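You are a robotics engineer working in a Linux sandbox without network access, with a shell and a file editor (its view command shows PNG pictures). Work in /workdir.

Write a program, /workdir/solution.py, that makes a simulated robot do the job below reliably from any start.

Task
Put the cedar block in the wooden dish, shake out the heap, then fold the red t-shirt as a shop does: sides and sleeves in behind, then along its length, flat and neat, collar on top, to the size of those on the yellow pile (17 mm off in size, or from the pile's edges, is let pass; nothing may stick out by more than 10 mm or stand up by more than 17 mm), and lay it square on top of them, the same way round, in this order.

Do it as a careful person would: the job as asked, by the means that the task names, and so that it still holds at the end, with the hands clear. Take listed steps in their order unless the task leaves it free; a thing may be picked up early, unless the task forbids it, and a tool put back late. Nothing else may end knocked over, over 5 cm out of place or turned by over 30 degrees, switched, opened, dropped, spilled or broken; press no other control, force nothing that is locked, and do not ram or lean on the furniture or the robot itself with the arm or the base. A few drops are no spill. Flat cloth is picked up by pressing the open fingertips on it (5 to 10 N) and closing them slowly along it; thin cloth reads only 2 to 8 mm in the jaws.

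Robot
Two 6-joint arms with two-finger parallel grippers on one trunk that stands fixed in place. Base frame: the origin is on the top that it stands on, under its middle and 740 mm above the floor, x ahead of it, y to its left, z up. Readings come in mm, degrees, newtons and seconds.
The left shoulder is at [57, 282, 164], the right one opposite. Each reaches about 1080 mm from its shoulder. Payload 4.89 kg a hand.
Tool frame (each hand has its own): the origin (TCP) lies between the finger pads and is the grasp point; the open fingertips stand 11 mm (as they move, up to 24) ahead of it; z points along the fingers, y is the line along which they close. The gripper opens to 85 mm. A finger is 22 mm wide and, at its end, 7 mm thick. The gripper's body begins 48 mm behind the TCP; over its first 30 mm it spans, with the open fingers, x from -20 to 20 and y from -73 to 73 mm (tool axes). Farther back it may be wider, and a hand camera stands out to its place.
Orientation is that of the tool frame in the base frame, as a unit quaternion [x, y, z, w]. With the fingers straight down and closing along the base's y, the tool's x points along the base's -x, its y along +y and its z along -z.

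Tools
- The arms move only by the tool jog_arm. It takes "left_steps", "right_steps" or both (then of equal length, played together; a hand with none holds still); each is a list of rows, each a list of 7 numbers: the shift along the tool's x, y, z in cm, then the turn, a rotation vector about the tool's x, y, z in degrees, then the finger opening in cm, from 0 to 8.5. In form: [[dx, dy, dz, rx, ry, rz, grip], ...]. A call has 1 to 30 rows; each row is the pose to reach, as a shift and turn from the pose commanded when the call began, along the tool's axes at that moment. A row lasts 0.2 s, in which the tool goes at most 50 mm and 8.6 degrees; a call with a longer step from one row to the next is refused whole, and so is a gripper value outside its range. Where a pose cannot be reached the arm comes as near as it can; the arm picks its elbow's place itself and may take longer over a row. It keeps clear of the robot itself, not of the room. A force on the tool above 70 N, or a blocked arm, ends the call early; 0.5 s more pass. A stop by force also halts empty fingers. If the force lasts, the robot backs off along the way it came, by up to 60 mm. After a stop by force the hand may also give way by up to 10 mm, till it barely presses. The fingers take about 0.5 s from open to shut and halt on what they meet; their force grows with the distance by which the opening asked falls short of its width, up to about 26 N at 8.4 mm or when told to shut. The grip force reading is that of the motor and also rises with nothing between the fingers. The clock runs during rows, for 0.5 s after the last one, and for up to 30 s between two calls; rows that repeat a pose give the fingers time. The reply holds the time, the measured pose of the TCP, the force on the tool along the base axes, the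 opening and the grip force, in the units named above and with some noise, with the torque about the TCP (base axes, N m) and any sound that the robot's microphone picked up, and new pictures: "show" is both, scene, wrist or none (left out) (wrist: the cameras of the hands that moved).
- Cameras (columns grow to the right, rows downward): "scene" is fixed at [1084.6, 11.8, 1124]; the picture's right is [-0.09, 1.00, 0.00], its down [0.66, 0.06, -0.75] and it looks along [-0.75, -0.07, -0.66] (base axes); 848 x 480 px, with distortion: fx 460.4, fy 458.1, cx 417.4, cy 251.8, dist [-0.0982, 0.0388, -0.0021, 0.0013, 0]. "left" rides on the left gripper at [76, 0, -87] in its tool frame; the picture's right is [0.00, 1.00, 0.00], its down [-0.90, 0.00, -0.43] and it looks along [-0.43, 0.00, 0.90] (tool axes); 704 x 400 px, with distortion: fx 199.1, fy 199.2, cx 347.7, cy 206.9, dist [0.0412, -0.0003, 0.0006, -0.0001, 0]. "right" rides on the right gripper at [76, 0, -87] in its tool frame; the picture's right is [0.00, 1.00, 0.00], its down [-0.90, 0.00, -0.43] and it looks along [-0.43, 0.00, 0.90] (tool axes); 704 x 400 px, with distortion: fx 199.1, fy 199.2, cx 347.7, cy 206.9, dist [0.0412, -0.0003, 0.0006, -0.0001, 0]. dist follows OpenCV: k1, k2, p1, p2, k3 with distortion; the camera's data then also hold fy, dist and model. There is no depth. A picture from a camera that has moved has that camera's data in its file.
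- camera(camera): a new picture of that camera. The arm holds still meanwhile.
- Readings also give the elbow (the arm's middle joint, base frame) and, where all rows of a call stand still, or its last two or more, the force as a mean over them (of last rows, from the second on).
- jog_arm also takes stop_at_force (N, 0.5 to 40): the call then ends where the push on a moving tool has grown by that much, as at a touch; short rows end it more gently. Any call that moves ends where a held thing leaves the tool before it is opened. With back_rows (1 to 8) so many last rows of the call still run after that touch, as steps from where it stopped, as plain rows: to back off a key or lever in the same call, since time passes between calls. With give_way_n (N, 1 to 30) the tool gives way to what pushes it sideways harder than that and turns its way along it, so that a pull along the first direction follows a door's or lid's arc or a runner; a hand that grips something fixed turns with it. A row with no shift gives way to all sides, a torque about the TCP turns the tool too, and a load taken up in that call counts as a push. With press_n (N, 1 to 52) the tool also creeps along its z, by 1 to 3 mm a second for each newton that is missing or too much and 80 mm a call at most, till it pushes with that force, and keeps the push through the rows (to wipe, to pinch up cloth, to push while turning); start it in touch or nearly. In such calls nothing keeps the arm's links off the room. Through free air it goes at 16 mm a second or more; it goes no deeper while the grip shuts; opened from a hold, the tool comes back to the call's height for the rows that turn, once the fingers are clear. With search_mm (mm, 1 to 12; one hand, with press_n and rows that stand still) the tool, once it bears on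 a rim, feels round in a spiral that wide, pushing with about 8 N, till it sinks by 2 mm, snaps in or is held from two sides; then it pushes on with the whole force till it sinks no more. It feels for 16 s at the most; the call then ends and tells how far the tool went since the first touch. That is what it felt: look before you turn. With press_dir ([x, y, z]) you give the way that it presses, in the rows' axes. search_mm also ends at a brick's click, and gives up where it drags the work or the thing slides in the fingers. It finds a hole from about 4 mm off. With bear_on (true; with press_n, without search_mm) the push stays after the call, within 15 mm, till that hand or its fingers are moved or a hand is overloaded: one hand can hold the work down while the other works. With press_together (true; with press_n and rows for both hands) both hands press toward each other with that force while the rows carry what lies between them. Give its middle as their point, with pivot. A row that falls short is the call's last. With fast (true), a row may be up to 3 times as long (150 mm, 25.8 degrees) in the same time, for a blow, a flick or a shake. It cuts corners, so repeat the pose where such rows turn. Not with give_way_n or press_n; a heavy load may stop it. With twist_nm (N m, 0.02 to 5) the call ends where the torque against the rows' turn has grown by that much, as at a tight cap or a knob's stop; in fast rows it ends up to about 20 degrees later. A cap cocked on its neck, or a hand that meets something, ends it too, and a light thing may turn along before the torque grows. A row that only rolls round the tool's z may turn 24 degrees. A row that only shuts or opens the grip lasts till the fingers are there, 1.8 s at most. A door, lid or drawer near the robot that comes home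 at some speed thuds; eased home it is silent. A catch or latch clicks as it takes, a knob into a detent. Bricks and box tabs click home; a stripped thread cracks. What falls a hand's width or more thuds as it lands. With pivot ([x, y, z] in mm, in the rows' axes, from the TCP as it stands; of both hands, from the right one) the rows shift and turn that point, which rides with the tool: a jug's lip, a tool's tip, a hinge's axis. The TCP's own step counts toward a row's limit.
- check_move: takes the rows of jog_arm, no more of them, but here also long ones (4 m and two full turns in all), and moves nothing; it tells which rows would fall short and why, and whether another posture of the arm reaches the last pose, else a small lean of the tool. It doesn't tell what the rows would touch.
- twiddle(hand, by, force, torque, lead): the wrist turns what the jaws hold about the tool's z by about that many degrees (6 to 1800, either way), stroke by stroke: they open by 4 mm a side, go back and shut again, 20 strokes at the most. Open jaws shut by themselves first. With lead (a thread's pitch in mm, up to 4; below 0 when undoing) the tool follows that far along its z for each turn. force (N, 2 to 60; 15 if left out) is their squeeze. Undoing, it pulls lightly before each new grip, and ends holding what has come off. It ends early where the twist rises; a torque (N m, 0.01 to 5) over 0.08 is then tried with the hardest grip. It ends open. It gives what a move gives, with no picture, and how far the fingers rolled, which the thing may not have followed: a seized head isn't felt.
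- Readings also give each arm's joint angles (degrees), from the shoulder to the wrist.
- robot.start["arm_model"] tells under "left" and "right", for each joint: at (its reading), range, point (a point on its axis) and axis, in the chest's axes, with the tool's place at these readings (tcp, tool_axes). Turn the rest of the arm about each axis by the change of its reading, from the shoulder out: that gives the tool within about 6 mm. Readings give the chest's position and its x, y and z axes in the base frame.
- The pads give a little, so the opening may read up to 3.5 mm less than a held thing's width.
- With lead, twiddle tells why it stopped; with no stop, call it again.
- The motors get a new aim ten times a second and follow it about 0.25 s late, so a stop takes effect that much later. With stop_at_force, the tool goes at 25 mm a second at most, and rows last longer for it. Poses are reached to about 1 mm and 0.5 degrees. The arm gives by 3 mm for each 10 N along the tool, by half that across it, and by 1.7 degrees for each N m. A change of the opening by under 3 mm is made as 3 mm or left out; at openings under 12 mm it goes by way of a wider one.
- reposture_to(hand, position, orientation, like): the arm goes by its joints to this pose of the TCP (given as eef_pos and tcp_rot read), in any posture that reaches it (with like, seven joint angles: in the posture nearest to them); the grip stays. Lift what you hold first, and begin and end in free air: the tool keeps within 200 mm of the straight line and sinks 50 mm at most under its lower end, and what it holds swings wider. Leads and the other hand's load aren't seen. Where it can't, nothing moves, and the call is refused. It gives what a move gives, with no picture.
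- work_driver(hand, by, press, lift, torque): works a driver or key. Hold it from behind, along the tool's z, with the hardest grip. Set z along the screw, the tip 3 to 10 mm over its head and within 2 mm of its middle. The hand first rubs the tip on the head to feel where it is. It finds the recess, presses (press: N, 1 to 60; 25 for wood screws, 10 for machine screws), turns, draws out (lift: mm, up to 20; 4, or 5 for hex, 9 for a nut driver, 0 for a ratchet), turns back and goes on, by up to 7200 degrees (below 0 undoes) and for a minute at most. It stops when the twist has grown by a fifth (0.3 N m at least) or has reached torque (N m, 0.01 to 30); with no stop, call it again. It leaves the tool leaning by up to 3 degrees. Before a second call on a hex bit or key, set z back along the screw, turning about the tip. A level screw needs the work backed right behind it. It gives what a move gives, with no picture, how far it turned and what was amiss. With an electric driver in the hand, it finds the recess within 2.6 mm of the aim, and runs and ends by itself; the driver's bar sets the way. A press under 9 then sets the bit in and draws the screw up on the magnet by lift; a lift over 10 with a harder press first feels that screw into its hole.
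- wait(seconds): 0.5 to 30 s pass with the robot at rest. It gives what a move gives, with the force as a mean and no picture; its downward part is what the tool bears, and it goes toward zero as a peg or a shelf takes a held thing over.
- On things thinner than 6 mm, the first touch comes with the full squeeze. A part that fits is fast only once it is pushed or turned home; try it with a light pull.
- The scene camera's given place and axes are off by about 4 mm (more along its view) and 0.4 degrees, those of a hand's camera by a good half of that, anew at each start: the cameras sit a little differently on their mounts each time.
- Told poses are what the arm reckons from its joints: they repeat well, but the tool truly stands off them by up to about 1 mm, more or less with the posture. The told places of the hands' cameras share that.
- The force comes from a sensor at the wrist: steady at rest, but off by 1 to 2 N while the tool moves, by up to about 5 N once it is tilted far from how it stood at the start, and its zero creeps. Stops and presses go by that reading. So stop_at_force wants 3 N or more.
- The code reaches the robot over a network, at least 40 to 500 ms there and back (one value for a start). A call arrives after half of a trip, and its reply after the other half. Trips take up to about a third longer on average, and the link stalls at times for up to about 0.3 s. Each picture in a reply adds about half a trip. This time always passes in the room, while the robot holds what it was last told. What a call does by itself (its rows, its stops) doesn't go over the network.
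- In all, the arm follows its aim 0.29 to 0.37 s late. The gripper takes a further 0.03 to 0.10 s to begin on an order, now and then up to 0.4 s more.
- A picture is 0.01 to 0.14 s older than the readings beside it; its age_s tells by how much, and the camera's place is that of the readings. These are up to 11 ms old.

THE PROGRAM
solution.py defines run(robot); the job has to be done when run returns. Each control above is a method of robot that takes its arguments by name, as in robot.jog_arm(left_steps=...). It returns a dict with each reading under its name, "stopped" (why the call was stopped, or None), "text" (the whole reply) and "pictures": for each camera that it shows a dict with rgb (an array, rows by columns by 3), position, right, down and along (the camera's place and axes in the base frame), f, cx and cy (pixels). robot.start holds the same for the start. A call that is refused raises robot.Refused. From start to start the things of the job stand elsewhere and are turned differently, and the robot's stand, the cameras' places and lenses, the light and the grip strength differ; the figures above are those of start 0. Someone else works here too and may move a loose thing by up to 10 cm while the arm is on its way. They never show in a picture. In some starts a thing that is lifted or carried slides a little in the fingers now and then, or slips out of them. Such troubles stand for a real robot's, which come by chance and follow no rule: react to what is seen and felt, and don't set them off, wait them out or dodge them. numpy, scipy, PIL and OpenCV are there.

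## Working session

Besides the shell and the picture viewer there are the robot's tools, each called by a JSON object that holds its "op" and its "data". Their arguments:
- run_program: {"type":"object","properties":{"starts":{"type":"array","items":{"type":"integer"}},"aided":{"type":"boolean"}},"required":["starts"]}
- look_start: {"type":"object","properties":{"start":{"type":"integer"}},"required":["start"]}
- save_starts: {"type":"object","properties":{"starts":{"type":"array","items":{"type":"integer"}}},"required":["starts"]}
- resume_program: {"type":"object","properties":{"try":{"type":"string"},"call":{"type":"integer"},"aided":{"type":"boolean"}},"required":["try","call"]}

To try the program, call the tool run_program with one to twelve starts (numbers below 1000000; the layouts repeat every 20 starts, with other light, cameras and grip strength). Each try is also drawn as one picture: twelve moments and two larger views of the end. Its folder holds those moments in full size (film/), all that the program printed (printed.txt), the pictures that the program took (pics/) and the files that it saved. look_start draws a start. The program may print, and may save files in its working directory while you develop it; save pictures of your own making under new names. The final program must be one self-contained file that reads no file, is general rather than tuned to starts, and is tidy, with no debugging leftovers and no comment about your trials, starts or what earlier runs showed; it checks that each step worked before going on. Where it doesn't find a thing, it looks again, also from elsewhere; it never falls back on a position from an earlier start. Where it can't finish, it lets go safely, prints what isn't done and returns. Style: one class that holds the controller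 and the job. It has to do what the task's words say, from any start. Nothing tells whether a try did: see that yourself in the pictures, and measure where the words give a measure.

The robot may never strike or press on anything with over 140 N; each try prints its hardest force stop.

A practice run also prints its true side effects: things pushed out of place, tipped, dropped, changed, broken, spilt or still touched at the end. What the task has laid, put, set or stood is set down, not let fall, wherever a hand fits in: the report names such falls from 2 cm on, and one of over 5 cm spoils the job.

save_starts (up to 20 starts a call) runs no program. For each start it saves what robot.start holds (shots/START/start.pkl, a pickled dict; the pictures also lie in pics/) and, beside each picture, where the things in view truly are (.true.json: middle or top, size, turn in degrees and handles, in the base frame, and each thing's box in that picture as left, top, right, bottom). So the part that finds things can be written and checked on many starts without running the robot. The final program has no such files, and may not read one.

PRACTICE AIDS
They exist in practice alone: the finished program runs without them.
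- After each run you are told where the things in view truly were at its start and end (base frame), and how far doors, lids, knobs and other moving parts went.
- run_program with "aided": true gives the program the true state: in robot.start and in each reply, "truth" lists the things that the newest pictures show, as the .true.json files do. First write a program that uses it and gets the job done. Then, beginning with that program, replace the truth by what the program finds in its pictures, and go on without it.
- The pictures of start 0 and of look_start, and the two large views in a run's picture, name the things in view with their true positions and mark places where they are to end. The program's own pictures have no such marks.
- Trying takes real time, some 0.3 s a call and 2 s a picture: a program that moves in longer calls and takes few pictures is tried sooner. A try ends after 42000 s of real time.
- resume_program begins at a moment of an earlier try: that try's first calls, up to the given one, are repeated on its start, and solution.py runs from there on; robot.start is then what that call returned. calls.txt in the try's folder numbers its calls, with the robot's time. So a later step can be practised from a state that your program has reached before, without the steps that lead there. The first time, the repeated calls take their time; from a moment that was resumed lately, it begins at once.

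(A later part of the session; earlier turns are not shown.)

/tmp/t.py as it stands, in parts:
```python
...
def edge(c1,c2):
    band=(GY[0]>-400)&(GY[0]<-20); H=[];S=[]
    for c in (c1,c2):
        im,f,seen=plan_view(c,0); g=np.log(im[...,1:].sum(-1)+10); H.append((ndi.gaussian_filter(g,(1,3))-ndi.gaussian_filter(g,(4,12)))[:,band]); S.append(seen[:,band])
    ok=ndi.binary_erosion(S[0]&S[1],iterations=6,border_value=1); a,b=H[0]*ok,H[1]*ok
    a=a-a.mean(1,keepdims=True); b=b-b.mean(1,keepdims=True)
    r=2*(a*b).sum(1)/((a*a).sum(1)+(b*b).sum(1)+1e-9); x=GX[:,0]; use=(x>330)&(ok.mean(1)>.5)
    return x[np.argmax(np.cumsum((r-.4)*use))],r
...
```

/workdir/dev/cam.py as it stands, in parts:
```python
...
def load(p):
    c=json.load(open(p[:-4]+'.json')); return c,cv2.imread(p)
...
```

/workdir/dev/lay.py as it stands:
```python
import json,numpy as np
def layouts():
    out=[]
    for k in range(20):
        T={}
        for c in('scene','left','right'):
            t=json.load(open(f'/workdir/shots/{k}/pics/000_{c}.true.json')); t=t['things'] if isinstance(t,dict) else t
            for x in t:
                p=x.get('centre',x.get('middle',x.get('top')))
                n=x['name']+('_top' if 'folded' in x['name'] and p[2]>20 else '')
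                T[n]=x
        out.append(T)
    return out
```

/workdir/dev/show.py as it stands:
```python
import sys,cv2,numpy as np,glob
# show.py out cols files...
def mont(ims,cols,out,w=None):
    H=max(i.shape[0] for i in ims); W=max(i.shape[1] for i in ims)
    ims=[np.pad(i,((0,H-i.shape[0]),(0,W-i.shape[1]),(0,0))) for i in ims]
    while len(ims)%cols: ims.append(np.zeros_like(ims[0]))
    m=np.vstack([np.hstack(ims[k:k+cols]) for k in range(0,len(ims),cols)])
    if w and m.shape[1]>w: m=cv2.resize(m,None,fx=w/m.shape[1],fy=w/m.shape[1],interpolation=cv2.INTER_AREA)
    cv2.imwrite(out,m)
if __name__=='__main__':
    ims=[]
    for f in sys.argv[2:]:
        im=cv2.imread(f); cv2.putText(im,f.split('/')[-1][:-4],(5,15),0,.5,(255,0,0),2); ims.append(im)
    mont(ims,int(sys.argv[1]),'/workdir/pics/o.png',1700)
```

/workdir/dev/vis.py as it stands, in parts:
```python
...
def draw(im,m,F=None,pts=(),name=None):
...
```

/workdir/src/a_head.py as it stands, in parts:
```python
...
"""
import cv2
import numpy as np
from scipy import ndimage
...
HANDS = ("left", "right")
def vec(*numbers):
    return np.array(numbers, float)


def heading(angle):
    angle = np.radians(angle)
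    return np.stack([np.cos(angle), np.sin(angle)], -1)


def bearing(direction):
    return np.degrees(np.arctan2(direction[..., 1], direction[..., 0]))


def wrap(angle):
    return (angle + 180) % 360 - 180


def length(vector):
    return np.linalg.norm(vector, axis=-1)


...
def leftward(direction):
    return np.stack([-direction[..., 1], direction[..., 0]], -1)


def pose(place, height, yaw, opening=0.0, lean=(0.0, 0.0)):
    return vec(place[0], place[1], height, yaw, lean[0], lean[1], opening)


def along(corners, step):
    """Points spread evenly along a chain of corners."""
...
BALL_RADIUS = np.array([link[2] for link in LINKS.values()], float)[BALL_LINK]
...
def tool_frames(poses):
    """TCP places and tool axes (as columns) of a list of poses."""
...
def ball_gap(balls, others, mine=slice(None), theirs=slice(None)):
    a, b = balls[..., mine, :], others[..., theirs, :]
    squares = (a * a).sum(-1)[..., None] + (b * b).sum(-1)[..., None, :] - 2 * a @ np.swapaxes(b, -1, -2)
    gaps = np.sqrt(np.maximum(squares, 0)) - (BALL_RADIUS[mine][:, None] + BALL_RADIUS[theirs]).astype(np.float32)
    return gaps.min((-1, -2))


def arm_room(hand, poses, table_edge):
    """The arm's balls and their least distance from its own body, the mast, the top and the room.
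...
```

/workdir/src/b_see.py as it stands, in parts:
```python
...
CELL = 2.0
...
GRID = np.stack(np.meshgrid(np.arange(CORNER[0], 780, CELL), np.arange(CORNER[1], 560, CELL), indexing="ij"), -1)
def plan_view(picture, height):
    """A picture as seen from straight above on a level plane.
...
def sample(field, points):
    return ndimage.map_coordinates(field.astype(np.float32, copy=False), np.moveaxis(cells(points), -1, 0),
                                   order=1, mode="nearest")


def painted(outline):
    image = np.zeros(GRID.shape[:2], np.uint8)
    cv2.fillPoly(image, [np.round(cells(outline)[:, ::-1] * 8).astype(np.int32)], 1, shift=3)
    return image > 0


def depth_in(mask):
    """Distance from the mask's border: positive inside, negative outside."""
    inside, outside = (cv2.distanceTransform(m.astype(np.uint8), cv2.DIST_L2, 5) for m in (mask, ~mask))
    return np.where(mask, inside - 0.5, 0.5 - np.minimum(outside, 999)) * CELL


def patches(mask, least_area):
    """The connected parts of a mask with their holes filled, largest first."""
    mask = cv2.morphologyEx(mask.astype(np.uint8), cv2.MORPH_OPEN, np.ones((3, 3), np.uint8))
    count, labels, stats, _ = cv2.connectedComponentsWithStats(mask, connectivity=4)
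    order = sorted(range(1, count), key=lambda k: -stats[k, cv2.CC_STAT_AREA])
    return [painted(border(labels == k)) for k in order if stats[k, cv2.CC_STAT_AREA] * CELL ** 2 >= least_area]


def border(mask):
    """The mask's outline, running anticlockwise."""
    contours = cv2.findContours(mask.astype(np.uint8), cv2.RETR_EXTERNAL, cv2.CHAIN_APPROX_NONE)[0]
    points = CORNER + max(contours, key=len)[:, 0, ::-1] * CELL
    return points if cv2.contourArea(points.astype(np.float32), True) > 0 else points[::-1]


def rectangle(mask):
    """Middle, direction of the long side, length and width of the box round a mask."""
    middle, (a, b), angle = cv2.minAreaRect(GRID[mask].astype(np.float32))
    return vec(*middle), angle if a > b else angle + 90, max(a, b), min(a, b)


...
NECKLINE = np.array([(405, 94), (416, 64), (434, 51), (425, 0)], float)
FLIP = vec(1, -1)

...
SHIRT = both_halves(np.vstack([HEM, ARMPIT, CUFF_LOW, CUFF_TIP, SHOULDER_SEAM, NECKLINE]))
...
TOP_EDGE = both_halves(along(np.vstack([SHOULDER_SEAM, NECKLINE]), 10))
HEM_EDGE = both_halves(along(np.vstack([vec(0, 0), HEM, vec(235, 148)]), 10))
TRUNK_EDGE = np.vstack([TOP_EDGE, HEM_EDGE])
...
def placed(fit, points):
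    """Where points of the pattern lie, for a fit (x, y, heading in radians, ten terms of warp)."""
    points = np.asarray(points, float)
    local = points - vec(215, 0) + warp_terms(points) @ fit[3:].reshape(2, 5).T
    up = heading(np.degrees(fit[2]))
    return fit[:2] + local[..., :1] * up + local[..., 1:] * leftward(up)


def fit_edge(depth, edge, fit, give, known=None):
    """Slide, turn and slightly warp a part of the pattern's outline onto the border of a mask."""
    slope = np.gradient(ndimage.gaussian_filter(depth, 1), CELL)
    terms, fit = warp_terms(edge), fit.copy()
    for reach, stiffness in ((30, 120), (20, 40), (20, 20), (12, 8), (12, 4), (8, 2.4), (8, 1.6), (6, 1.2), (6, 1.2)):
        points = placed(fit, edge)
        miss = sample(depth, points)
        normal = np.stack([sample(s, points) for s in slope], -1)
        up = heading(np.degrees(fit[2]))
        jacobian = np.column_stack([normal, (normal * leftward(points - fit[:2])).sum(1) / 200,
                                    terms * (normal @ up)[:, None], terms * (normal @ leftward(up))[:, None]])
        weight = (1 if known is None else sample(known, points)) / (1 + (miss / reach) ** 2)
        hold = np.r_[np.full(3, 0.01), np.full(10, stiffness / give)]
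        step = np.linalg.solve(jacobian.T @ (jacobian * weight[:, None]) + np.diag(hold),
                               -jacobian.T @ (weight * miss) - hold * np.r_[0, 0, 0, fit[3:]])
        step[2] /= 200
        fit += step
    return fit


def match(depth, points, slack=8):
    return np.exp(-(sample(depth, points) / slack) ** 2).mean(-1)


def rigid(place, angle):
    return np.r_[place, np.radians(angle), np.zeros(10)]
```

```bash
cd /workdir; python3 -c "
import sys; sys.path.insert(0,'dev')
from lay import *
for k,T in enumerate(layouts()):
    s=T['red t-shirt']; p=T.get('folded child t-shirt_top'); d=T['wooden dish'] if 'wooden dish' in T else None
    print(k, s.get('centre'), [ (n, T[n].get('centre',T[n].get('middle',T[n].get('top'))), T[n].get('turn',T[n].get('yaw_deg'))) for n in T if n in('folded child t-shirt_top','wooden dish')])
print(layouts()[0])
" | cut -c1-2500
```

```text
0 [159.0, 197.0, 31.0] [('wooden dish', [442.0, -495.0, 5.0], None), ('folded child t-shirt_top', [471.0, 262.0, 31.0], None)]
1 [134.0, 201.0, 31.0] [('wooden dish', [473.0, -518.0, 5.0], None), ('folded child t-shirt_top', [417.0, 155.0, 31.0], None)]
2 [179.0, 98.0, 31.0] [('wooden dish', [490.0, -513.0, 5.0], None), ('folded child t-shirt_top', [453.0, 229.0, 31.0], None)]
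3 [130.0, 210.0, 31.0] [('wooden dish', [519.0, -486.0, 12.0], None), ('folded child t-shirt_top', [464.0, 272.0, 31.0], None)]
4 [109.0, 134.0, 31.0] [('wooden dish', [491.0, -527.0, 5.0], None), ('folded child t-shirt_top', [421.0, 212.0, 31.0], None)]
5 [165.0, 203.0, 31.0] [('wooden dish', [550.0, -510.0, 5.0], None), ('folded child t-shirt_top', [475.0, 232.0, 31.0], None)]
6 [-25.0, 161.0, 31.0] [('wooden dish', [325.0, -501.0, 5.0], None), ('folded child t-shirt_top', [296.0, 211.0, 31.0], None)]
7 [185.0, 87.0, 31.0] [('wooden dish', [492.0, -519.0, 12.0], None), ('folded child t-shirt_top', [474.0, 178.0, 31.0], None)]
8 [102.0, 175.0, 31.0] [('wooden dish', [479.0, -528.0, 5.0], None), ('folded child t-shirt_top', [450.0, 224.0, 31.0], None)]
9 [153.0, 196.0, 30.0] [('wooden dish', [445.0, -482.0, 5.0], None), ('folded child t-shirt_top', [441.0, 285.0, 31.0], None)]
10 [6.0, 150.0, 31.0] [('wooden dish', [280.0, -494.0, 5.0], None), ('folded child t-shirt_top', [302.0, 320.0, 31.0], None)]
11 [129.0, 144.0, 31.0] [('wooden dish', [449.0, -543.0, 5.0], None), ('folded child t-shirt_top', [449.0, 255.0, 31.0], None)]
12 [155.0, 211.0, 32.0] [('wooden dish', [424.0, -504.0, 5.0], None), ('folded child t-shirt_top', [446.0, 238.0, 31.0], None)]
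13 [178.0, 212.0, 31.0] [('wooden dish', [455.0, -487.0, 12.0], None), ('folded child t-shirt_top', [445.0, 151.0, 31.0], None)]
14 [6.0, 198.0, 31.0] [('wooden dish', [363.0, -505.0, 5.0], None), ('folded child t-shirt_top', [312.0, 278.0, 31.0], None)]
15 [7.0, 197.0, 31.0] [('wooden dish', [403.0, -534.0, 5.0], None), ('folded child t-shirt_top', [331.0, 200.0, 31.0], None)]
16 [154.0, 205.0, 30.0] [('wooden dish', [460.0, -565.0, 5.0], None), ('folded child t-shirt_top', [418.0, 292.0, 31.0], None)]
17 [162.0, 105.0, 31.0] [('wooden dish', [440.0, -479.0, 5.0], None), ('folded child t-shirt_top', [410.0, 300.0, 31.0], None)]
18 [167.0, 200.0, 31.0] [('wooden dish', [458.0, -494.0, 12.0], None), ('folded child t-shirt_top', [434.0, 303.0, 31.0], None)]
19 [50.0, 160.0, 31.0] [('wooden dish', [433.0, -483.0, 12.0], None), ('folded child t-shirt_top', [396.0, 114.0, 31.0], None)]
{'cedar block': {'name': 'cedar block', 'centre': [489.0, 259.0, 51.0], 'size': [65.0, 35.0, 18.0], 'yaw': 94.0, 'tilt': 0, 'foot_top_z': [42.0, 60.0], 'box': [617, 85, 691, 116]}, 'wooden dish': {'name': 'wooden dish', 'top': [442.0, -495.0, 5.0], 'size': [100.0, 150.0], 'yaw': 85.0}, 'red t-shirt': {'name': 'red t-shirt', 'centre': [159.0, 197.0, 31.0], 'corners': [[51.0, 221.0, 2.0], [198.0, 104.0, 7.0], [264.0, 186.0, 11.0], [159.0, 311.0, 3.0]], 'top_z': 106.0, 'own_corners': [[227.0, 200.0, 2.0], [169.0, 195.0, 2.0], [124.0, 295.0, 1.0], [214.0, 123.0, 1.0]], 'lies_open': 0.2, 'neck': [59.0, 205.0, 2.0]}, 'folded child t-shirt_top': {'name': 'folded child t-shirt', 'centre': [471.0, 262.0, 31.0], 'size': [189.0, 229.0, 21.0], 'yaw': 80.0, 'tilt': 0, 'foot_top_z': [21.0, 42.0], 'box': [553, -18, 757, 162]}, 'folded child t-shirt': {'name': 'folded child t-shirt', 'centre': [474.0, 265.0, 10.0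], 'size': [189.0, 229.0, 21.0], 'yaw': 78.0, 'tilt': 0, 'foot_top_z': [0.0, 21.0], 'box': [543, 11, 638, 162]}}
```

```bash
cd /workdir; ls runs/00[6789]_start5/pics | tr '\n' ' '; cat runs/007_start5/log.txt runs/008_start5/log.txt | cut -c1-250; cat dev/vis.py
```

```text
runs/006_start5/pics: 000_left.json 000_left.png 000_right.json 000_right.png 000_scene.json 000_scene.png 001_scene.json 001_scene.png 005_right.json 005_right.png 010_right.json 010_right.png 012_scene.json 012_scene.png 015_left.json 015_left.png 018_left.json 018_left.png 021_scene.json 021_scene.png 023_scene.json 023_scene.png 025_scene.json 025_scene.png  runs/007_start5/pics: 027_scene.json 027_scene.png 029_scene.json 029_scene.png 036_scene.json 036_scene.png 040_scene.json 040_scene.png 042_scene.json 042_scene.png 044_right.json 044_right.png  runs/008_start5/pics: 048_right.json 048_right.png 056_scene.json 056_scene.png 057_scene.json 057_scene.png 059_scene.json 059_scene.png 064_right.json 064_right.png  runs/009_start5/pics: 067_right.json 067_right.png 069_right.json 069_right.png 071_right.json 071_right.png 075_right.json 075_right.png 077_right.json 077_right.png 081_right.json 081_right.png 083_right.json 083_right.png 087_right.json 087_right.png 089_right.json 089_right.png 093_right.json 093_right.png    truth {'centre': [337.0, -204.0, 20.0], 'top_z': 55.0, 'own_corners': [[433.0, -128.0, 2.0], [354.0, -10.0, 8.0], [400.0, -84.0, 1.0], [322.0, -329.0, 36.0]], 'lies_open': 0.31, 'neck': [324.0, -200.0, 2.0]}
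[t=48.1] pressed  | l [423, -123, 33] F[0.5, 0.2, 1.3] o=39.9 g=0.0 | r [330, -310, 60] F[-0.2, 0.1, 0.0] o=5.6 g=27.5
[t=52.1] pinched  | l [422, -123, 25] F[0.0, -0.3, 5.6] o=2.0 g=43.9 | r [330, -310, 60] F[-0.4, 0.3, -0.2] o=5.6 g=27.2
   truth {'centre': [496.0, -126.0, 244.0], 'top_z': 412.0, 'own_corners': [[479.0, 40.0, 395.0], [499.0, 80.0, 104.0], [538.0, -186.0, 12.0], [470.0, -217.0, 390.0]], 'lies_open': 0.14, 'neck': [452.0, -229.0, 214.0]}
[t=56.2] stretch 240 -0.1  | l [479, 40, 418] F[0.5, 0.5, 0.2] o=2.0 g=44.4 | r [482, -198, 417] F[-0.5, 0.2, -0.6] o=5.6 g=27.0
[t=57.5] stretch 256 0.6  | l [480, 48, 418] F[1.3, -0.7, 0.7] o=2.0 g=43.6 | r [481, -206, 418] F[-0.2, 0.4, -0.5] o=5.6 g=26.6
[t=58.4] stretch 272 1.1  | l [479, 55, 418] F[-0.7, -0.8, 0.0] o=2.0 g=44.2 | r [482, -214, 418] F[-0.5, 1.5, -0.4] o=5.6 g=26.7
[t=59.4] stretch 288 3.4  | l [480, 63, 419] F[-0.2, -3.2, 0.0] o=2.0 g=44.2 | r [481, -221, 418] F[-0.1, 3.5, -0.5] o=5.6 g=27.3
   truth {'centre': [493.0, -133.0, 249.0], 'top_z': 413.0, 'own_corners': [[480.0, 64.0, 395.0], [510.0, 77.0, 104.0], [526.0, -186.0, 15.0], [470.0, -240.0, 391.0]], 'lies_open': 0.12, 'neck': [462.0, -259.0, 214.0]}
[t=62.9] laid  | l [280, 63, 49] F[1.1, -3.1, 0.5] o=2.0 g=43.3 | r [280, -227, 50] F[0.4, 3.8, 0.2] o=5.6 g=26.5
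   truth {'centre': [413.0, -134.0, 12.0], 'top_z': 45.0, 'own_corners': [[280.0, 63.0, 26.0], [531.0, 85.0, 2.0], [535.0, -176.0, 1.0], [270.0, -246.0, 27.0]], 'lies_open': 0.59, 'neck': [422.0, -242.0, 5.0]}
   truth {'centre': [413.0, -138.0, 12.0], 'top_z': 47.0, 'own_corners': [[340.0, 15.0, 6.0], [532.0, 85.0, 2.0], [535.0, -176.0, 1.0], [281.0, -272.0, 21.0]], 'lies_open': 0.61, 'neck': [425.0, -242.0, 4.0]}
[t=73.2] pressed  | l [519, 72, 32] F[0.4, 0.5, 1.4] o=44.9 g=0.1 | r [318, 25, 31] F[-0.4, 0.2, 0.4] o=44.6 g=0.0
[t=77.0] pinched  | l [520, 71, 26] F[0.4, -0.5, 5.6] o=3.3 g=31.2 | r [319, 25, 28] F[-0.7, -0.1, 5.4] o=3.3 g=40.7
   truth {'centre': [492.0, -111.0, 212.0], 'top_z': 434.0, 'own_corners': [[488.0, -182.0, 419.0], [523.0, 50.0, 412.0], [498.0, 63.0, 74.0], [514.0, -223.0, 80.0]], 'lies_open': 0.13, 'neck': [470.0, -114.0, 19.0]}
[t=80.6] stretch 243 3.1  | l [519, 36, 437] F[-0.3, -2.9, -0.7] o=3.3 g=30.7 | r [481, -203, 436] F[0.2, 3.3, -0.8] o=3.3 g=40.1
   truth {'centre': [495.0, -112.0, 212.0], 'top_z': 434.0, 'own_corners': [[488.0, -182.0, 419.0], [523.0, 50.0, 412.0], [483.0, 35.0, 73.0], [539.0, -217.0, 84.0]], 'lies_open': 0.12, 'neck': [476.0, -116.0, 18.0]}
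[t=85.3] laid  | l [220, -11, 28] F[1.4, -2.4, 1.9] o=3.3 g=30.8 | r [219, -249, 29] F[2.2, 2.5, 6.9] o=2.6 g=40.0
   truth {'centre': [413.0, -169.0, 6.0], 'top_z': 28.0, 'own_corners': [[216.0, -229.0, 11.0], [219.0, 2.0, 3.0], [514.0, 40.0, 2.0], [543.0, -297.0, 19.0]], 'lies_open': 0.81, 'neck': [576.0, -170.0, 2.0]}
   truth {'centre': [376.0, -179.0, 5.0], 'top_z': 26.0, 'own_corners': [[172.0, -231.0, 13.0], [167.0, -14.0, 2.0], [486.0, 31.0, 3.0], [501.0, -311.0, 15.0]], 'lies_open': 0.84, 'neck': [568.0, -189.0, 2.0]}
from scipy import ndimage as ndi
CELL=2.; X0,X1,Y0,Y1=-100,780,-780,540
GX,GY=np.meshgrid(np.arange(X0,X1,CELL),np.arange(Y0,Y1,CELL),indexing='ij')
def project(c,P):
    d=np.asarray(P,float)-np.asarray(c['position'])
    z=d@np.asarray(c['along']); zz=np.maximum(z,1e-3); x=d@np.asarray(c['right'])/zz; y=d@np.asarray(c['down'])/zz
    k1,k2,p1,p2,k3=c['dist']; r2=x*x+y*y; g=1+k1*r2+k2*r2**2+k3*r2**3
    u=c['cx']+c['f']*(x*g+2*p1*x*y+p2*(r2+2*x*x)); v=c['cy']+c['fy']*(y*g+p1*(r2+2*y*y)+2*p2*x*y)
    bad=(z<=1)|(r2>6)
    return np.stack([np.where(bad,-1e3,u),np.where(bad,-1e3,v)],-1)
def plan_view(c,z=3.):
    uv=project(c,np.stack([GX,GY,np.full_like(GX,z)],-1)).astype(np.float32)
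    im=cv2.remap(np.asarray(c['rgb']),uv[...,0],uv[...,1],cv2.INTER_LINEAR).astype(np.float32)
    seen=(uv[...,0]>2)&(uv[...,0]<c['rgb'].shape[1]-3)&(uv[...,1]>3)&(uv[...,1]<300)&(im.max(-1)>35)
    L=np.log(im+6); f=np.stack([L[...,0]-L[...,1],L[...,1]-L[...,2],L.mean(-1)],-1)
    core=seen&(GX>100)&(GX<600)&(abs(GY+100)<550); q=f[core]; q=q[q[:,0]<np.percentile(q[:,0],25)+.2]
    return im,f-np.median(q,0),seen
def red_mask(f,seen,near=None):
    m=(f[...,0]>.30)&(f[...,1]<.05+.25*f[...,0])&seen
    m=ndi.binary_opening(m,iterations=1); lab,n=ndi.label(m)
    k=1+np.argmax(ndi.sum(m*f[...,0],lab,range(1,n+1)))
    return ndi.binary_fill_holes(lab==k)
HALF=np.array([(0,0),(0,148),(256,148),(248,184),(318,241),(390,136),(405,94),(416,64),(434,51),(425,0)],float)
OUTLINE=np.vstack([HALF,HALF[-2:0:-1]*[1,-1]])
def samples(poly,step=10):
    out=[]
    for a,b in zip(poly,poly[1:]):
        n=max(1,int(round(np.linalg.norm(b-a)/step))); out+=[a+(b-a)*(i+.5)/n for i in range(n)]
    return np.array(out)
_e=np.vstack([samples(np.array([(0,0),(0,148),(235,148)],float)),samples(HALF[5:])]); EDGE=np.vstack([_e,_e*[1,-1]])
BODY=np.delete(OUTLINE,[3,4,14,15],0)
def cell(p): return (np.asarray(p)[...,:2]-[X0,Y0])/CELL
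def at(a,p): return ndi.map_coordinates(a.astype(np.float32),np.moveaxis(cell(p),-1,0),order=1,mode='nearest')
def depth(m): return (ndi.distance_transform_edt(m)-ndi.distance_transform_edt(~m)-np.where(m,.5,-.5))*CELL
def basis(q):
    u,v=(q[...,0]-215)/200,q[...,1]/200
    return np.stack([np.ones_like(u),u,v,u*v,u*u,v*v],-1)
class Fit:
    def __init__(s,c,a): s.c=np.array(c,float); s.a=a; s.w=np.zeros((6,2))
    def __call__(s,q):
        q=np.asarray(q,float); p=q-[215,0]+basis(q)@s.w; ca,sa=np.cos(s.a),np.sin(s.a)
        return s.c+p@np.array([[ca,sa],[-sa,ca]])
def paint(poly,shape=GX.shape,k=1):
    im=np.zeros(shape,np.uint8); cv2.fillPoly(im,[np.round((cell(poly)/k)[:,::-1]*8).astype(np.int32)],1,shift=3); return im>0
def fit_shirt(m):
    D=depth(m); Dx,Dy=np.gradient(ndi.gaussian_filter(D,1),CELL); c0=A(GX[m].mean(),GY[m].mean()); best=[]
    dense=samples(np.vstack([OUTLINE,OUTLINE[:1]]),25)
    for a in np.radians(np.arange(0,360,20)):
        F=Fit(c0,a)
        for scale,stiff in ((40,30),(30,30),(20,10),(20,5),(12,2),(12,1),(8,.6),(8,.4),(6,.3),(6,.3)):
            p=F(EDGE); d=at(D,p); ca,sa=np.cos(F.a),np.sin(F.a); g=np.stack([at(Dx,p),at(Dy,p)],-1); gl=g@np.array([[ca,-sa],[sa,ca]])
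            r=p-F.c; B=basis(EDGE)[:,1:]
            J=np.hstack([g,(g[:,1]*r[:,0]-g[:,0]*r[:,1])[:,None]/200,B*gl[:,:1],B*gl[:,1:]]); w=1/(1+(d/scale)**2)
            reg=np.r_[.01,.01,.01,np.full(10,stiff*4.)]; cur=np.r_[0,0,0,F.w[1:,0],F.w[1:,1]]
            x=np.linalg.solve(J.T@(J*w[:,None])+np.diag(reg),-J.T@(w*d)-reg*cur)
            F.c+=x[:2]; F.a+=x[2]/200; F.w[1:,0]+=x[3:8]; F.w[1:,1]+=x[8:]
        d=at(D,F(EDGE)); full=paint(F(dense)); body=paint(F(BODY))
        F.hit=np.mean(np.exp(-(d/8)**2)); F.iou=(m&full).sum()/(m|full).sum(); F.body=(m&body).sum()/body.sum()
        F.score=F.hit+F.iou-np.sqrt((F.w**2).sum())/200; best.append(F)
    return max(best,key=lambda F:F.score),D
def inset(D,p,d,by):
    """last point that is `by` inside the cloth going along d through p"""
    t=np.arange(-60,60.); P=p[:2]+t[:,None]*d[:2]; k=np.where(at(D,P)>0)[0]
    return A(*(P[k[-1]]-by*d[:2]),0)
def draw(im,m,F=None,pts=(),name=None):
    o=np.ascontiguousarray(np.clip(im,0,255).astype(np.uint8)[...,::-1]); o=cv2.resize(o,None,fx=2,fy=2,interpolation=cv2.INTER_CUBIC)
    px=lambda p:np.round(cell(p)[...,::-1]*2+.5).astype(np.int32)
    for c in cv2.findContours(m.astype(np.uint8),cv2.RETR_EXTERNAL,cv2.CHAIN_APPROX_NONE)[0]: cv2.polylines(o,[c*2],True,(255,255,255),1)
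    if F: cv2.polylines(o,[px(F(samples(np.vstack([OUTLINE,OUTLINE[:1]]),8)))],True,(255,0,0),1)
    for p in pts: cv2.circle(o,tuple(int(v) for v in px(p)),4,(0,255,0),2)
    o=o[100:830,200:1200]
    if name: cv2.imwrite(name,o)
    return o
```

View /workdir/runs/008_start5/film.png

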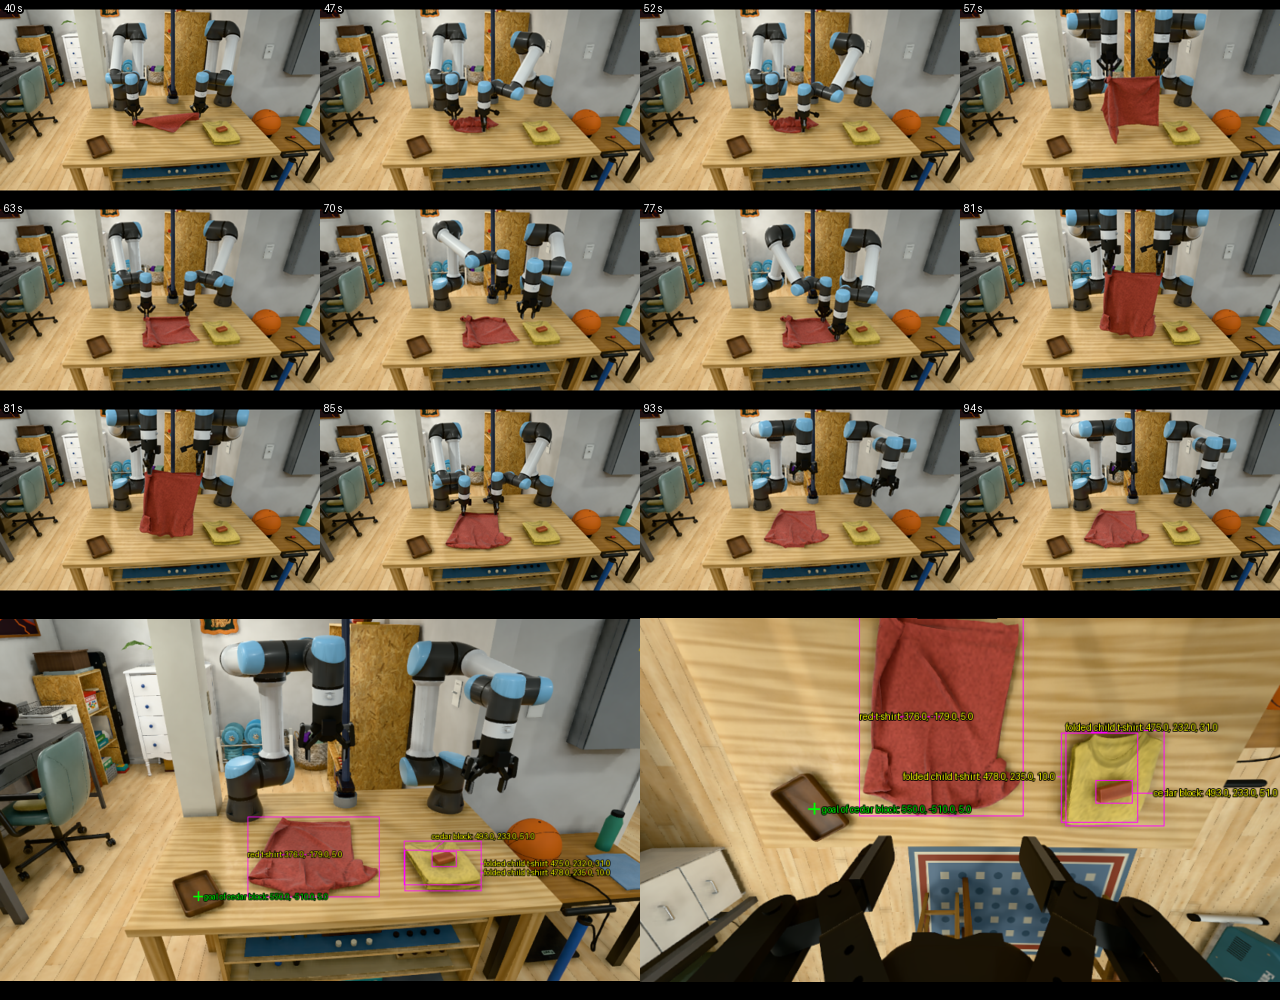

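```bash
cd /workdir; cat >> src/a_head.py <<'EOF'

def pair_room(paths, table_edge):
    """The least clearance of the two arms, pose by pose."""
    (left, left_room), (right, right_room) = (arm_room(hand, paths[hand], table_edge) for hand in HANDS)
    return np.minimum.reduce([left_room, right_room, ball_gap(left, right) - 8])


def line_of(pair):
    """Bearing from the right hand's place to the left hand's; 90 is the natural one."""
    return wrap(bearing(pair[..., 0, :2] - pair[..., 1, :2]) - 90) + 90


def stance_options(places, height, yaws, pitches, opening):
    """For each place, the poses with any of its yaws and any lean about the fingers' line."""
    options = np.zeros((len(places), yaws.shape[1], len(pitches), 7))
    options[..., :2] = places[:, None, None]
    options[..., 2] = height + 9 * abs(np.sin(np.radians(pitches)))
    options[..., 3] = yaws[..., None]
    options[..., 4:6] = heading(yaws)[:, :, None] * pitches[:, None]
    options[..., 6] = opening
    return options.reshape(len(places), -1, 7)


def cramp(room):
    return np.maximum(16 - room, 0) ** 2 / 4 + 200 * (room < 0)


def best_stances(pairs, height, table_edge, twists=(0,), pitches=(0, 20, -20), opening=32):
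    """For pairs of places: both hands' poses, closing across the line between them, and their cost."""
    options, balls, costs = [], [], []
    for index, hand in enumerate(HANDS):
        yaws = line_of(pairs)[:, None] + vec(*twists) - 180 * (hand == "left")
        options.append(stance_options(pairs[:, index], height, yaws, vec(*pitches), opening))
        shape, room = arm_room(hand, options[-1].reshape(-1, 7), table_edge)
        balls.append(shape.reshape(len(pairs), -1, len(BALL_RADIUS), 3))
        liking = (np.minimum(abs(vec(*twists)), 30)[:, None] / 10 + vec(*pitches) ** 2 / 40).ravel()
        costs.append(cramp(room).reshape(len(pairs), -1) + liking)
    total = costs[0][:, :, None] + costs[1][:, None] + cramp(ball_gap(balls[0][:, :, None], balls[1][:, None]) - 8)
    rows = np.arange(len(pairs))
    left, right = np.unravel_index(total.reshape(len(pairs), -1).argmin(1), total.shape[1:])
    return np.stack([options[0][rows, left], options[1][rows, right]], 1), total[rows, left, right]


def spread(corners, counts):
    """Poses between corners, so many for each leg, with the first corner in front."""
    legs = [np.linspace(a, b, count + 1)[1:] for a, b, count in zip(corners, corners[1:], counts)]
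    return np.vstack([corners[:1]] + legs)


def rows_needed(path, step, turn):
    tcp, axes = tool_frames(path)
    turns = Rotation.from_matrix(np.swapaxes(axes[:-1], 1, 2) @ axes[1:]).magnitude()
    need = np.maximum.reduce([length(np.diff(tcp, axis=0)) / step, np.degrees(turns) / turn,
                              abs(np.diff(path[:, 3])) / turn])
    return np.maximum(np.ceil(need - 1e-6), 1).astype(int)

EOF
cat > /tmp/t1.py <<'EOF'
import sys,time; sys.path.insert(0,'/workdir/dev')
exec(open('/workdir/src/a_head.py').read()); exec(open('/workdir/src/b_see.py').read())
from lay import layouts
EDGE={6:470,10:470,14:530,15:530,19:570}
# feasibility of holding the packet at its collar end / fold end on the pile
for k,T in enumerate(layouts()):
    p=T['folded child t-shirt_top']; c=vec(*p['centre'][:2]); U=heading(p['yaw']+90); V=leftward(U); e=EDGE.get(k,640); out=[]
    for kk,z in ((70,50),(-100,50),(-100,270),(130,270)):
        pair=np.array([c+U*kk-V*72,c+U*kk+V*72]); best=(-999,)
        for tw in (0,90,-90):
            for lx in (0,15,30,45,-15,-30):
              for ly in (0,15,-15):
                P={h:np.array([pose(pair[i],z,line_of(pair)-180*(i==0)+tw*(1 if i==0 else -1),0,-U*lx+V*ly*(2*i-1))]) for i,h in enumerate(HANDS)}
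                r=pair_room(P,e)[0]; s=min(r,10)-np.hypot(lx,ly)/20-abs(tw)/200
                if s>best[0]: best=(s,round(r),tw,lx,ly)
        out.append(best[1:])
    print(k,c,p['yaw'],out)
EOF
python3 /tmp/t1.py
```

```text
0 [471. 262.] 80.0 [(32, 0, 0, 0), (45, 0, 0, 0), (45, 0, 0, 0), (36, 0, 0, 0)]
1 [417. 155.] 95.0 [(48, 0, 15, 0), (48, 0, 0, 0), (48, 0, 0, 0), (39, 0, 45, 0)]
2 [453. 229.] 93.0 [(10, 0, 0, 0), (48, 0, 0, 0), (48, 0, 0, 0), (48, 0, 0, 15)]
3 [464. 272.] 100.0 [(11, 0, 0, 0), (48, 0, 0, 0), (12, 0, 0, 0), (20, 0, 0, 0)]
4 [421. 212.] 89.0 [(17, 0, 0, 15), (48, 0, 0, 0), (45, 0, 0, 0), (50, 0, 0, 15)]
5 [475. 232.] 93.0 [(27, 0, 0, 0), (48, 0, 0, 0), (48, 0, 0, 0), (51, 0, 0, 15)]
6 [296. 211.] 123.0 [(25, 0, 30, 0), (47, 0, 0, 0), (35, 0, 0, 0), (27, 0, 30, 15)]
7 [474. 178.] 89.0 [(47, 0, 0, 0), (48, 0, 0, 0), (48, 0, 0, 0), (15, 0, 0, 15)]
8 [450. 224.] 60.0 [(16, 0, 0, 0), (35, 0, 0, 0), (35, 0, 0, 0), (48, 0, 0, 15)]
9 [441. 285.] 111.0 [(26, 0, 0, 15), (48, 0, 0, 0), (31, 0, 0, 15), (10, 0, 0, 0)]
10 [302. 320.] 111.0 [(21, 0, 45, 0), (48, 0, 0, 0), (43, 0, 0, 0), (48, 0, 30, 0)]
11 [449. 255.] 93.0 [(28, 0, 0, 15), (48, 0, 0, 0), (48, 0, 0, 0), (22, 0, 0, 0)]
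12 [446. 238.] 96.0 [(22, 0, 0, 15), (48, 0, 0, 0), (48, 0, 0, 0), (52, 0, 0, 15)]
13 [445. 151.] 73.0 [(46, 0, 0, 0), (48, 0, 0, 0), (48, 0, 0, 0), (13, 0, 0, 15)]
14 [312. 278.] 81.0 [(25, 0, 15, 0), (42, 0, 0, 0), (39, 0, 0, 0), (25, 0, 15, 0)]
15 [331. 200.] 98.0 [(19, 0, 15, 0), (48, 0, 0, 0), (36, 0, 0, 0), (50, 0, 15, 15)]
16 [418. 292.] 89.0 [(26, 0, 0, 0), (47, 0, 0, 0), (33, 0, 0, 0), (37, 0, 0, 0)]
17 [410. 300.] 73.0 [(13, 0, 0, 0), (36, 0, 0, 0), (36, 0, 0, 0), (55, 0, 0, 15)]
18 [434. 303.] 118.0 [(13, 0, 0, 0), (48, 0, 0, 0), (23, 0, -15, 0), (11, 0, 0, 0)]
19 [396. 114.] 97.0 [(48, 0, 0, 0), (48, 0, 0, 0), (48, 0, 0, 0), (22, 0, 30, 0)]
```

```bash
cd /workdir; wc -l src/*; tail -22 src/a_head.py; python3 -c "
import pickle; s=pickle.load(open('shots/0/start.pkl','rb')); print([k for k in s]); print(s['left_joint angles'] if 'left_joint angles' in s else '')"; grep -h -o 'stopped in[^|]*' runs/*/log.txt runs/*/printed.txt | sed 's/[0-9]\+/N/g' | sort | uniq -c
```

```text
  232 src/a_head.py
  149 src/b_see.py
  381 total
        balls.append(shape.reshape(len(pairs), -1, len(BALL_RADIUS), 3))
        liking = (np.minimum(abs(vec(*twists)), 30)[:, None] / 10 + vec(*pitches) ** 2 / 40).ravel()
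        costs.append(cramp(room).reshape(len(pairs), -1) + liking)
    total = costs[0][:, :, None] + costs[1][:, None] + cramp(ball_gap(balls[0][:, :, None], balls[1][:, None]) - 8)
    rows = np.arange(len(pairs))
    left, right = np.unravel_index(total.reshape(len(pairs), -1).argmin(1), total.shape[1:])
    return np.stack([options[0][rows, left], options[1][rows, right]], 1), total[rows, left, right]


def spread(corners, counts):
    """Poses between corners, so many for each leg, with the first corner in front."""
    legs = [np.linspace(a, b, count + 1)[1:] for a, b, count in zip(corners, corners[1:], counts)]
    return np.vstack([corners[:1]] + legs)


def rows_needed(path, step, turn):
    tcp, axes = tool_frames(path)
    turns = Rotation.from_matrix(np.swapaxes(axes[:-1], 1, 2) @ axes[1:]).magnitude()
    need = np.maximum.reduce([length(np.diff(tcp, axis=0)) / step, np.degrees(turns) / turn,
                              abs(np.diff(path[:, 3])) / turn])
    return np.maximum(np.ceil(need - 1e-6), 1).astype(int)

['stopped', 'text', 'time_s', 'left_eef_pos', 'left_tcp_rot', 'left_ft_force', 'left_torque', 'left_opening', 'left_finger_force', 'left_joint angles', 'left_elbow', 'right_eef_pos', 'right_tcp_rot', 'right_ft_force', 'right_torque', 'right_opening', 'right_finger_force', 'right_joint angles', 'right_elbow', 'chest position', 'chest axes', 'pictures', 'arm_model']
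[1.4, -8.0, 0.0, 101.2, 93.1, 90.0, 1.2]
     18 stopped in row N (left hand): the arm was blocked (forearm on something outside); the commanded pose is now the measured one
      9 stopped in row N (left hand): the arm was blocked (forearm on something outside); the commanded pose is now the measured one 
      6 stopped in row N (right hand): the force on the tool changed by as much as was asked; the commanded pose now lies on the row's line, as far along as the tool got
      3 stopped in row N (right hand): the force on the tool changed by as much as was asked; the commanded pose now lies on the row's line, as far along as the tool got 
```

```bash
cd /workdir; python3 - <<'EOF'
s=open('src/b_see.py').read()
s=s.replace('''def fit_edge(depth, edge, fit, give, known=None):
    """Slide, turn and slightly warp a part of the pattern's outline onto the border of a mask."""
    slope = np.gradient(ndimage.gaussian_filter(depth, 1), CELL)
    terms, fit''','''def fit_edge(depth, edge, fit, give=1.0):
    """Slide, turn and slightly warp a part of the pattern's outline onto the border of a mask."""
    terms, fit''')
s=s.replace('''        normal = np.stack([sample(s, points) for s in slope], -1)
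''','''        normal = np.stack([sample(depth, points + d) - sample(depth, points - d) for d in 3 * np.eye(2)], -1) / 6
''')
s=s.replace('''weight = (1 if known is None else sample(known, points)) / (1 + (miss / reach) ** 2)''','''weight = 1 / (1 + (miss / reach) ** 2)''')
s=s.replace('''def rectangle(mask):''','''def tips(mask):
    """The places where the mask's outline turns outward sharply."""
    outline = ndimage.gaussian_filter1d(border(mask), 2, axis=0, mode="wrap")
    turn = wrap(bearing(np.roll(outline, -13, 0) - outline) - bearing(outline - np.roll(outline, 13, 0)))
    return outline[(turn > 30) & (turn == ndimage.maximum_filter1d(turn, 25, mode="wrap"))]


def inside(depth, place, margin):
    """The point nearest to a place that lies so far inside the mask."""
    points = GRID[depth >= min(margin, depth.max())]
    return points[length(points - place).argmin()]


def is_red(colour):
    return (colour[..., 0] > 0.30) & (colour[..., 1] < 0.05 + 0.25 * colour[..., 0])


def is_yellow(colour):
    return (colour[..., 1] > 0.14 + 0.5 * colour[..., 0]) & (colour[..., 1] > 0.08) & (colour[..., 0] < 0.15)


def rectangle(mask):''')
s+='''

def seeds(depth, outline, edge, anchor, count=5):
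    """Unwarped fits that put one point of the pattern on the outline and best match an edge."""
    angles = np.arange(0, 360, 6)
    up = heading(angles)[:, None]
    points = np.vstack([edge[::2], vec(215, 0)]) - anchor
    points = outline[:, None, None] + points[:, :1] * up + points[:, 1:] * leftward(up)
    score = match(depth, points[:, :, :-1], 14) * (sample(depth, points[:, :, -1]) > -40)
    score *= score == ndimage.maximum_filter(score, 7, mode="wrap")
    best = zip(*np.unravel_index(np.argsort(-score, None)[:count], score.shape))
    return [rigid(points[i, k, -1], angles[k]) for i, k in best]


def read_shirt(colour, mask):
    """Fit the pattern to the cloth, and tell how well its top and its hem match and which face is up."""
    depth, outline = depth_in(mask), border(mask)[::5]
    starts = [fit for edge, anchor in ((HEM_EDGE, vec(0, 0)), (TRUNK_EDGE, vec(0, 0)), (TRUNK_EDGE, NECKLINE[-1]))
              for fit in seeds(depth, outline, edge, anchor)]
    motif = is_yellow(colour) & (depth > 6)
    readings = []
    for start in starts:
        fit = fit_edge(depth, TRUNK_EDGE, start)
        whole = painted(placed(fit, along(np.vstack([SHIRT, SHIRT[0]]), 25)))
        shirt = SimpleNamespace(mask=mask, depth=depth, fit=fit, face_up=motif.sum() * CELL ** 2 > 500,
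                                top=match(depth, placed(fit, TOP_EDGE)), hem=match(depth, placed(fit, HEM_EDGE)),
                                overlap=(whole & mask).sum() / (whole | mask).sum(), warp=length(fit[3:]))
        astray = length(GRID[motif].mean(0) - placed(fit, MOTIF)) if shirt.face_up else 0
        shirt.score = shirt.top / 2 + shirt.hem + shirt.overlap - shirt.warp / 200 - min(max(astray - 30, 0) / 150, 0.5)
        readings.append(shirt)
    return max(readings, key=lambda shirt: shirt.score)
'''
s=s.replace('''FLIP = vec(1, -1)''','''MOTIF = vec(290, 0)
FLIP = vec(1, -1)''')
open('src/b_see.py','w').write(s)
s=open('src/a_head.py').read()
s=s.replace('import cv2\n','from types import SimpleNamespace\n\nimport cv2\n')
open('src/a_head.py','w').write(s)
EOF
cat > dev/lib.py <<'EOF'
import sys,time,json,pickle,glob,os; sys.path.insert(0,'/workdir/dev')
for _f in sorted(glob.glob('/workdir/src/[a-c]_*.py')): exec(compile(open(_f).read(),_f,'exec'))
exec(open('/workdir/dev/draw.py').read())
from show import mont
def load(p):
    c=json.load(open(p[:-4]+'.json')); c['rgb']=cv2.imread(p)[...,::-1].copy()
    for k in('position','right','down','along'): c[k]=np.array(c[k],float)
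    return c
EOF
cat > dev/draw.py <<'EOF'
def dev_plan(picture,height=3,box=(-100,720,-560,420),s=2.):
    G=np.stack(np.meshgrid(np.arange(box[0],box[1],s),np.arange(box[2],box[3],s),indexing='ij'),-1)
    rays=np.dstack([G,np.full(G.shape[:2],float(height))])-picture['position']; d=np.maximum(rays@picture['along'],1e-3)
    x,y=rays@picture['right']/d,rays@picture['down']/d; k1,k2,p1,p2,k3=picture['dist']; r2=np.minimum(x*x+y*y,6); g=1+k1*r2+k2*r2**2
    c=picture['cx']+picture['f']*(x*g+2*p1*x*y+p2*(r2+2*x*x)); r=picture['cy']+picture['fy']*(y*g+p1*(r2+2*y*y)+2*p2*x*y)
    im=np.ascontiguousarray(cv2.remap(np.asarray(picture['rgb']),c.astype(np.float32),r.astype(np.float32),cv2.INTER_CUBIC)[...,::-1])
    px=lambda p:np.round((np.asarray(p,float)[...,:2]-[box[0],box[2]])[...,::-1]/s).astype(np.int32)
    return im,px
def dev_draw(picture,lines=(),pts=(),text='',**k):
    im,px=dev_plan(picture,**k)
    for l,c in zip(lines,[(255,255,255),(255,0,0),(0,160,0),(0,255,255),(255,0,255)]*3): cv2.polylines(im,[px(l)],True,c,1)
    for p,c in zip(pts,[(0,255,0),(255,255,0)]+[(0,0,0)]*30): cv2.circle(im,tuple(int(v) for v in px(p)),4,c,2)
    for i,t in enumerate(text.split('\n')):
        cv2.putText(im,t,(4,14+15*i),0,.45,(255,255,255),3); cv2.putText(im,t,(4,14+15*i),0,.45,(0,0,0),1)
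    return im
def dev_shirt(sh): return 'top%.2f hem%.2f ov%.2f w%.0f %s'%(sh.top,sh.hem,sh.overlap,sh.warp,'UP' if sh.face_up else 'dn')
def dev_out(fit,P=None):
    P=SHIRT if P is None else P
    return placed(fit,along(np.vstack([P,P[0]]),8))
EOF
cat > /tmp/t2.py <<'EOF'
exec(open('/workdir/dev/lib.py').read())
ims=[]
for f in 'runs/007_start5/pics/044 runs/008_start5/pics/064 runs/009_start5/pics/093 runs/010_start5/pics/095 runs/010_start5/pics/106 runs/010_start5/pics/117 runs/011_start5/pics/110 runs/011_start5/pics/122'.split():
    p=load('/workdir/'+f+'_right.png'); t=time.time(); col,seen=plan_view(p,3); m=patches(is_red(col)&seen,8000)[0]; t1=time.time(); sh=read_shirt(col,m)
    print(f,round(t1-t,2),round(time.time()-t1,2),(is_yellow(col)&(sh.depth>6)).sum()*4)
    ims.append(dev_draw(p,[border(m),dev_out(sh.fit)],tips(m),dev_shirt(sh),box=(50,700,-520,220)))
mont(ims,4,'/workdir/pics/o.png')
EOF
python3 /tmp/t2.py
```

```text
runs/007_start5/pics/044 0.05 0.11 0
runs/008_start5/pics/064 0.03 0.1 0
runs/009_start5/pics/093 0.03 0.1 0
runs/010_start5/pics/095 0.03 0.11 0
runs/010_start5/pics/106 0.03 0.1 2900
runs/010_start5/pics/117 0.03 0.1 0
runs/011_start5/pics/110 0.03 0.21 2828
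runs/011_start5/pics/122 0.04 0.11 2880
```

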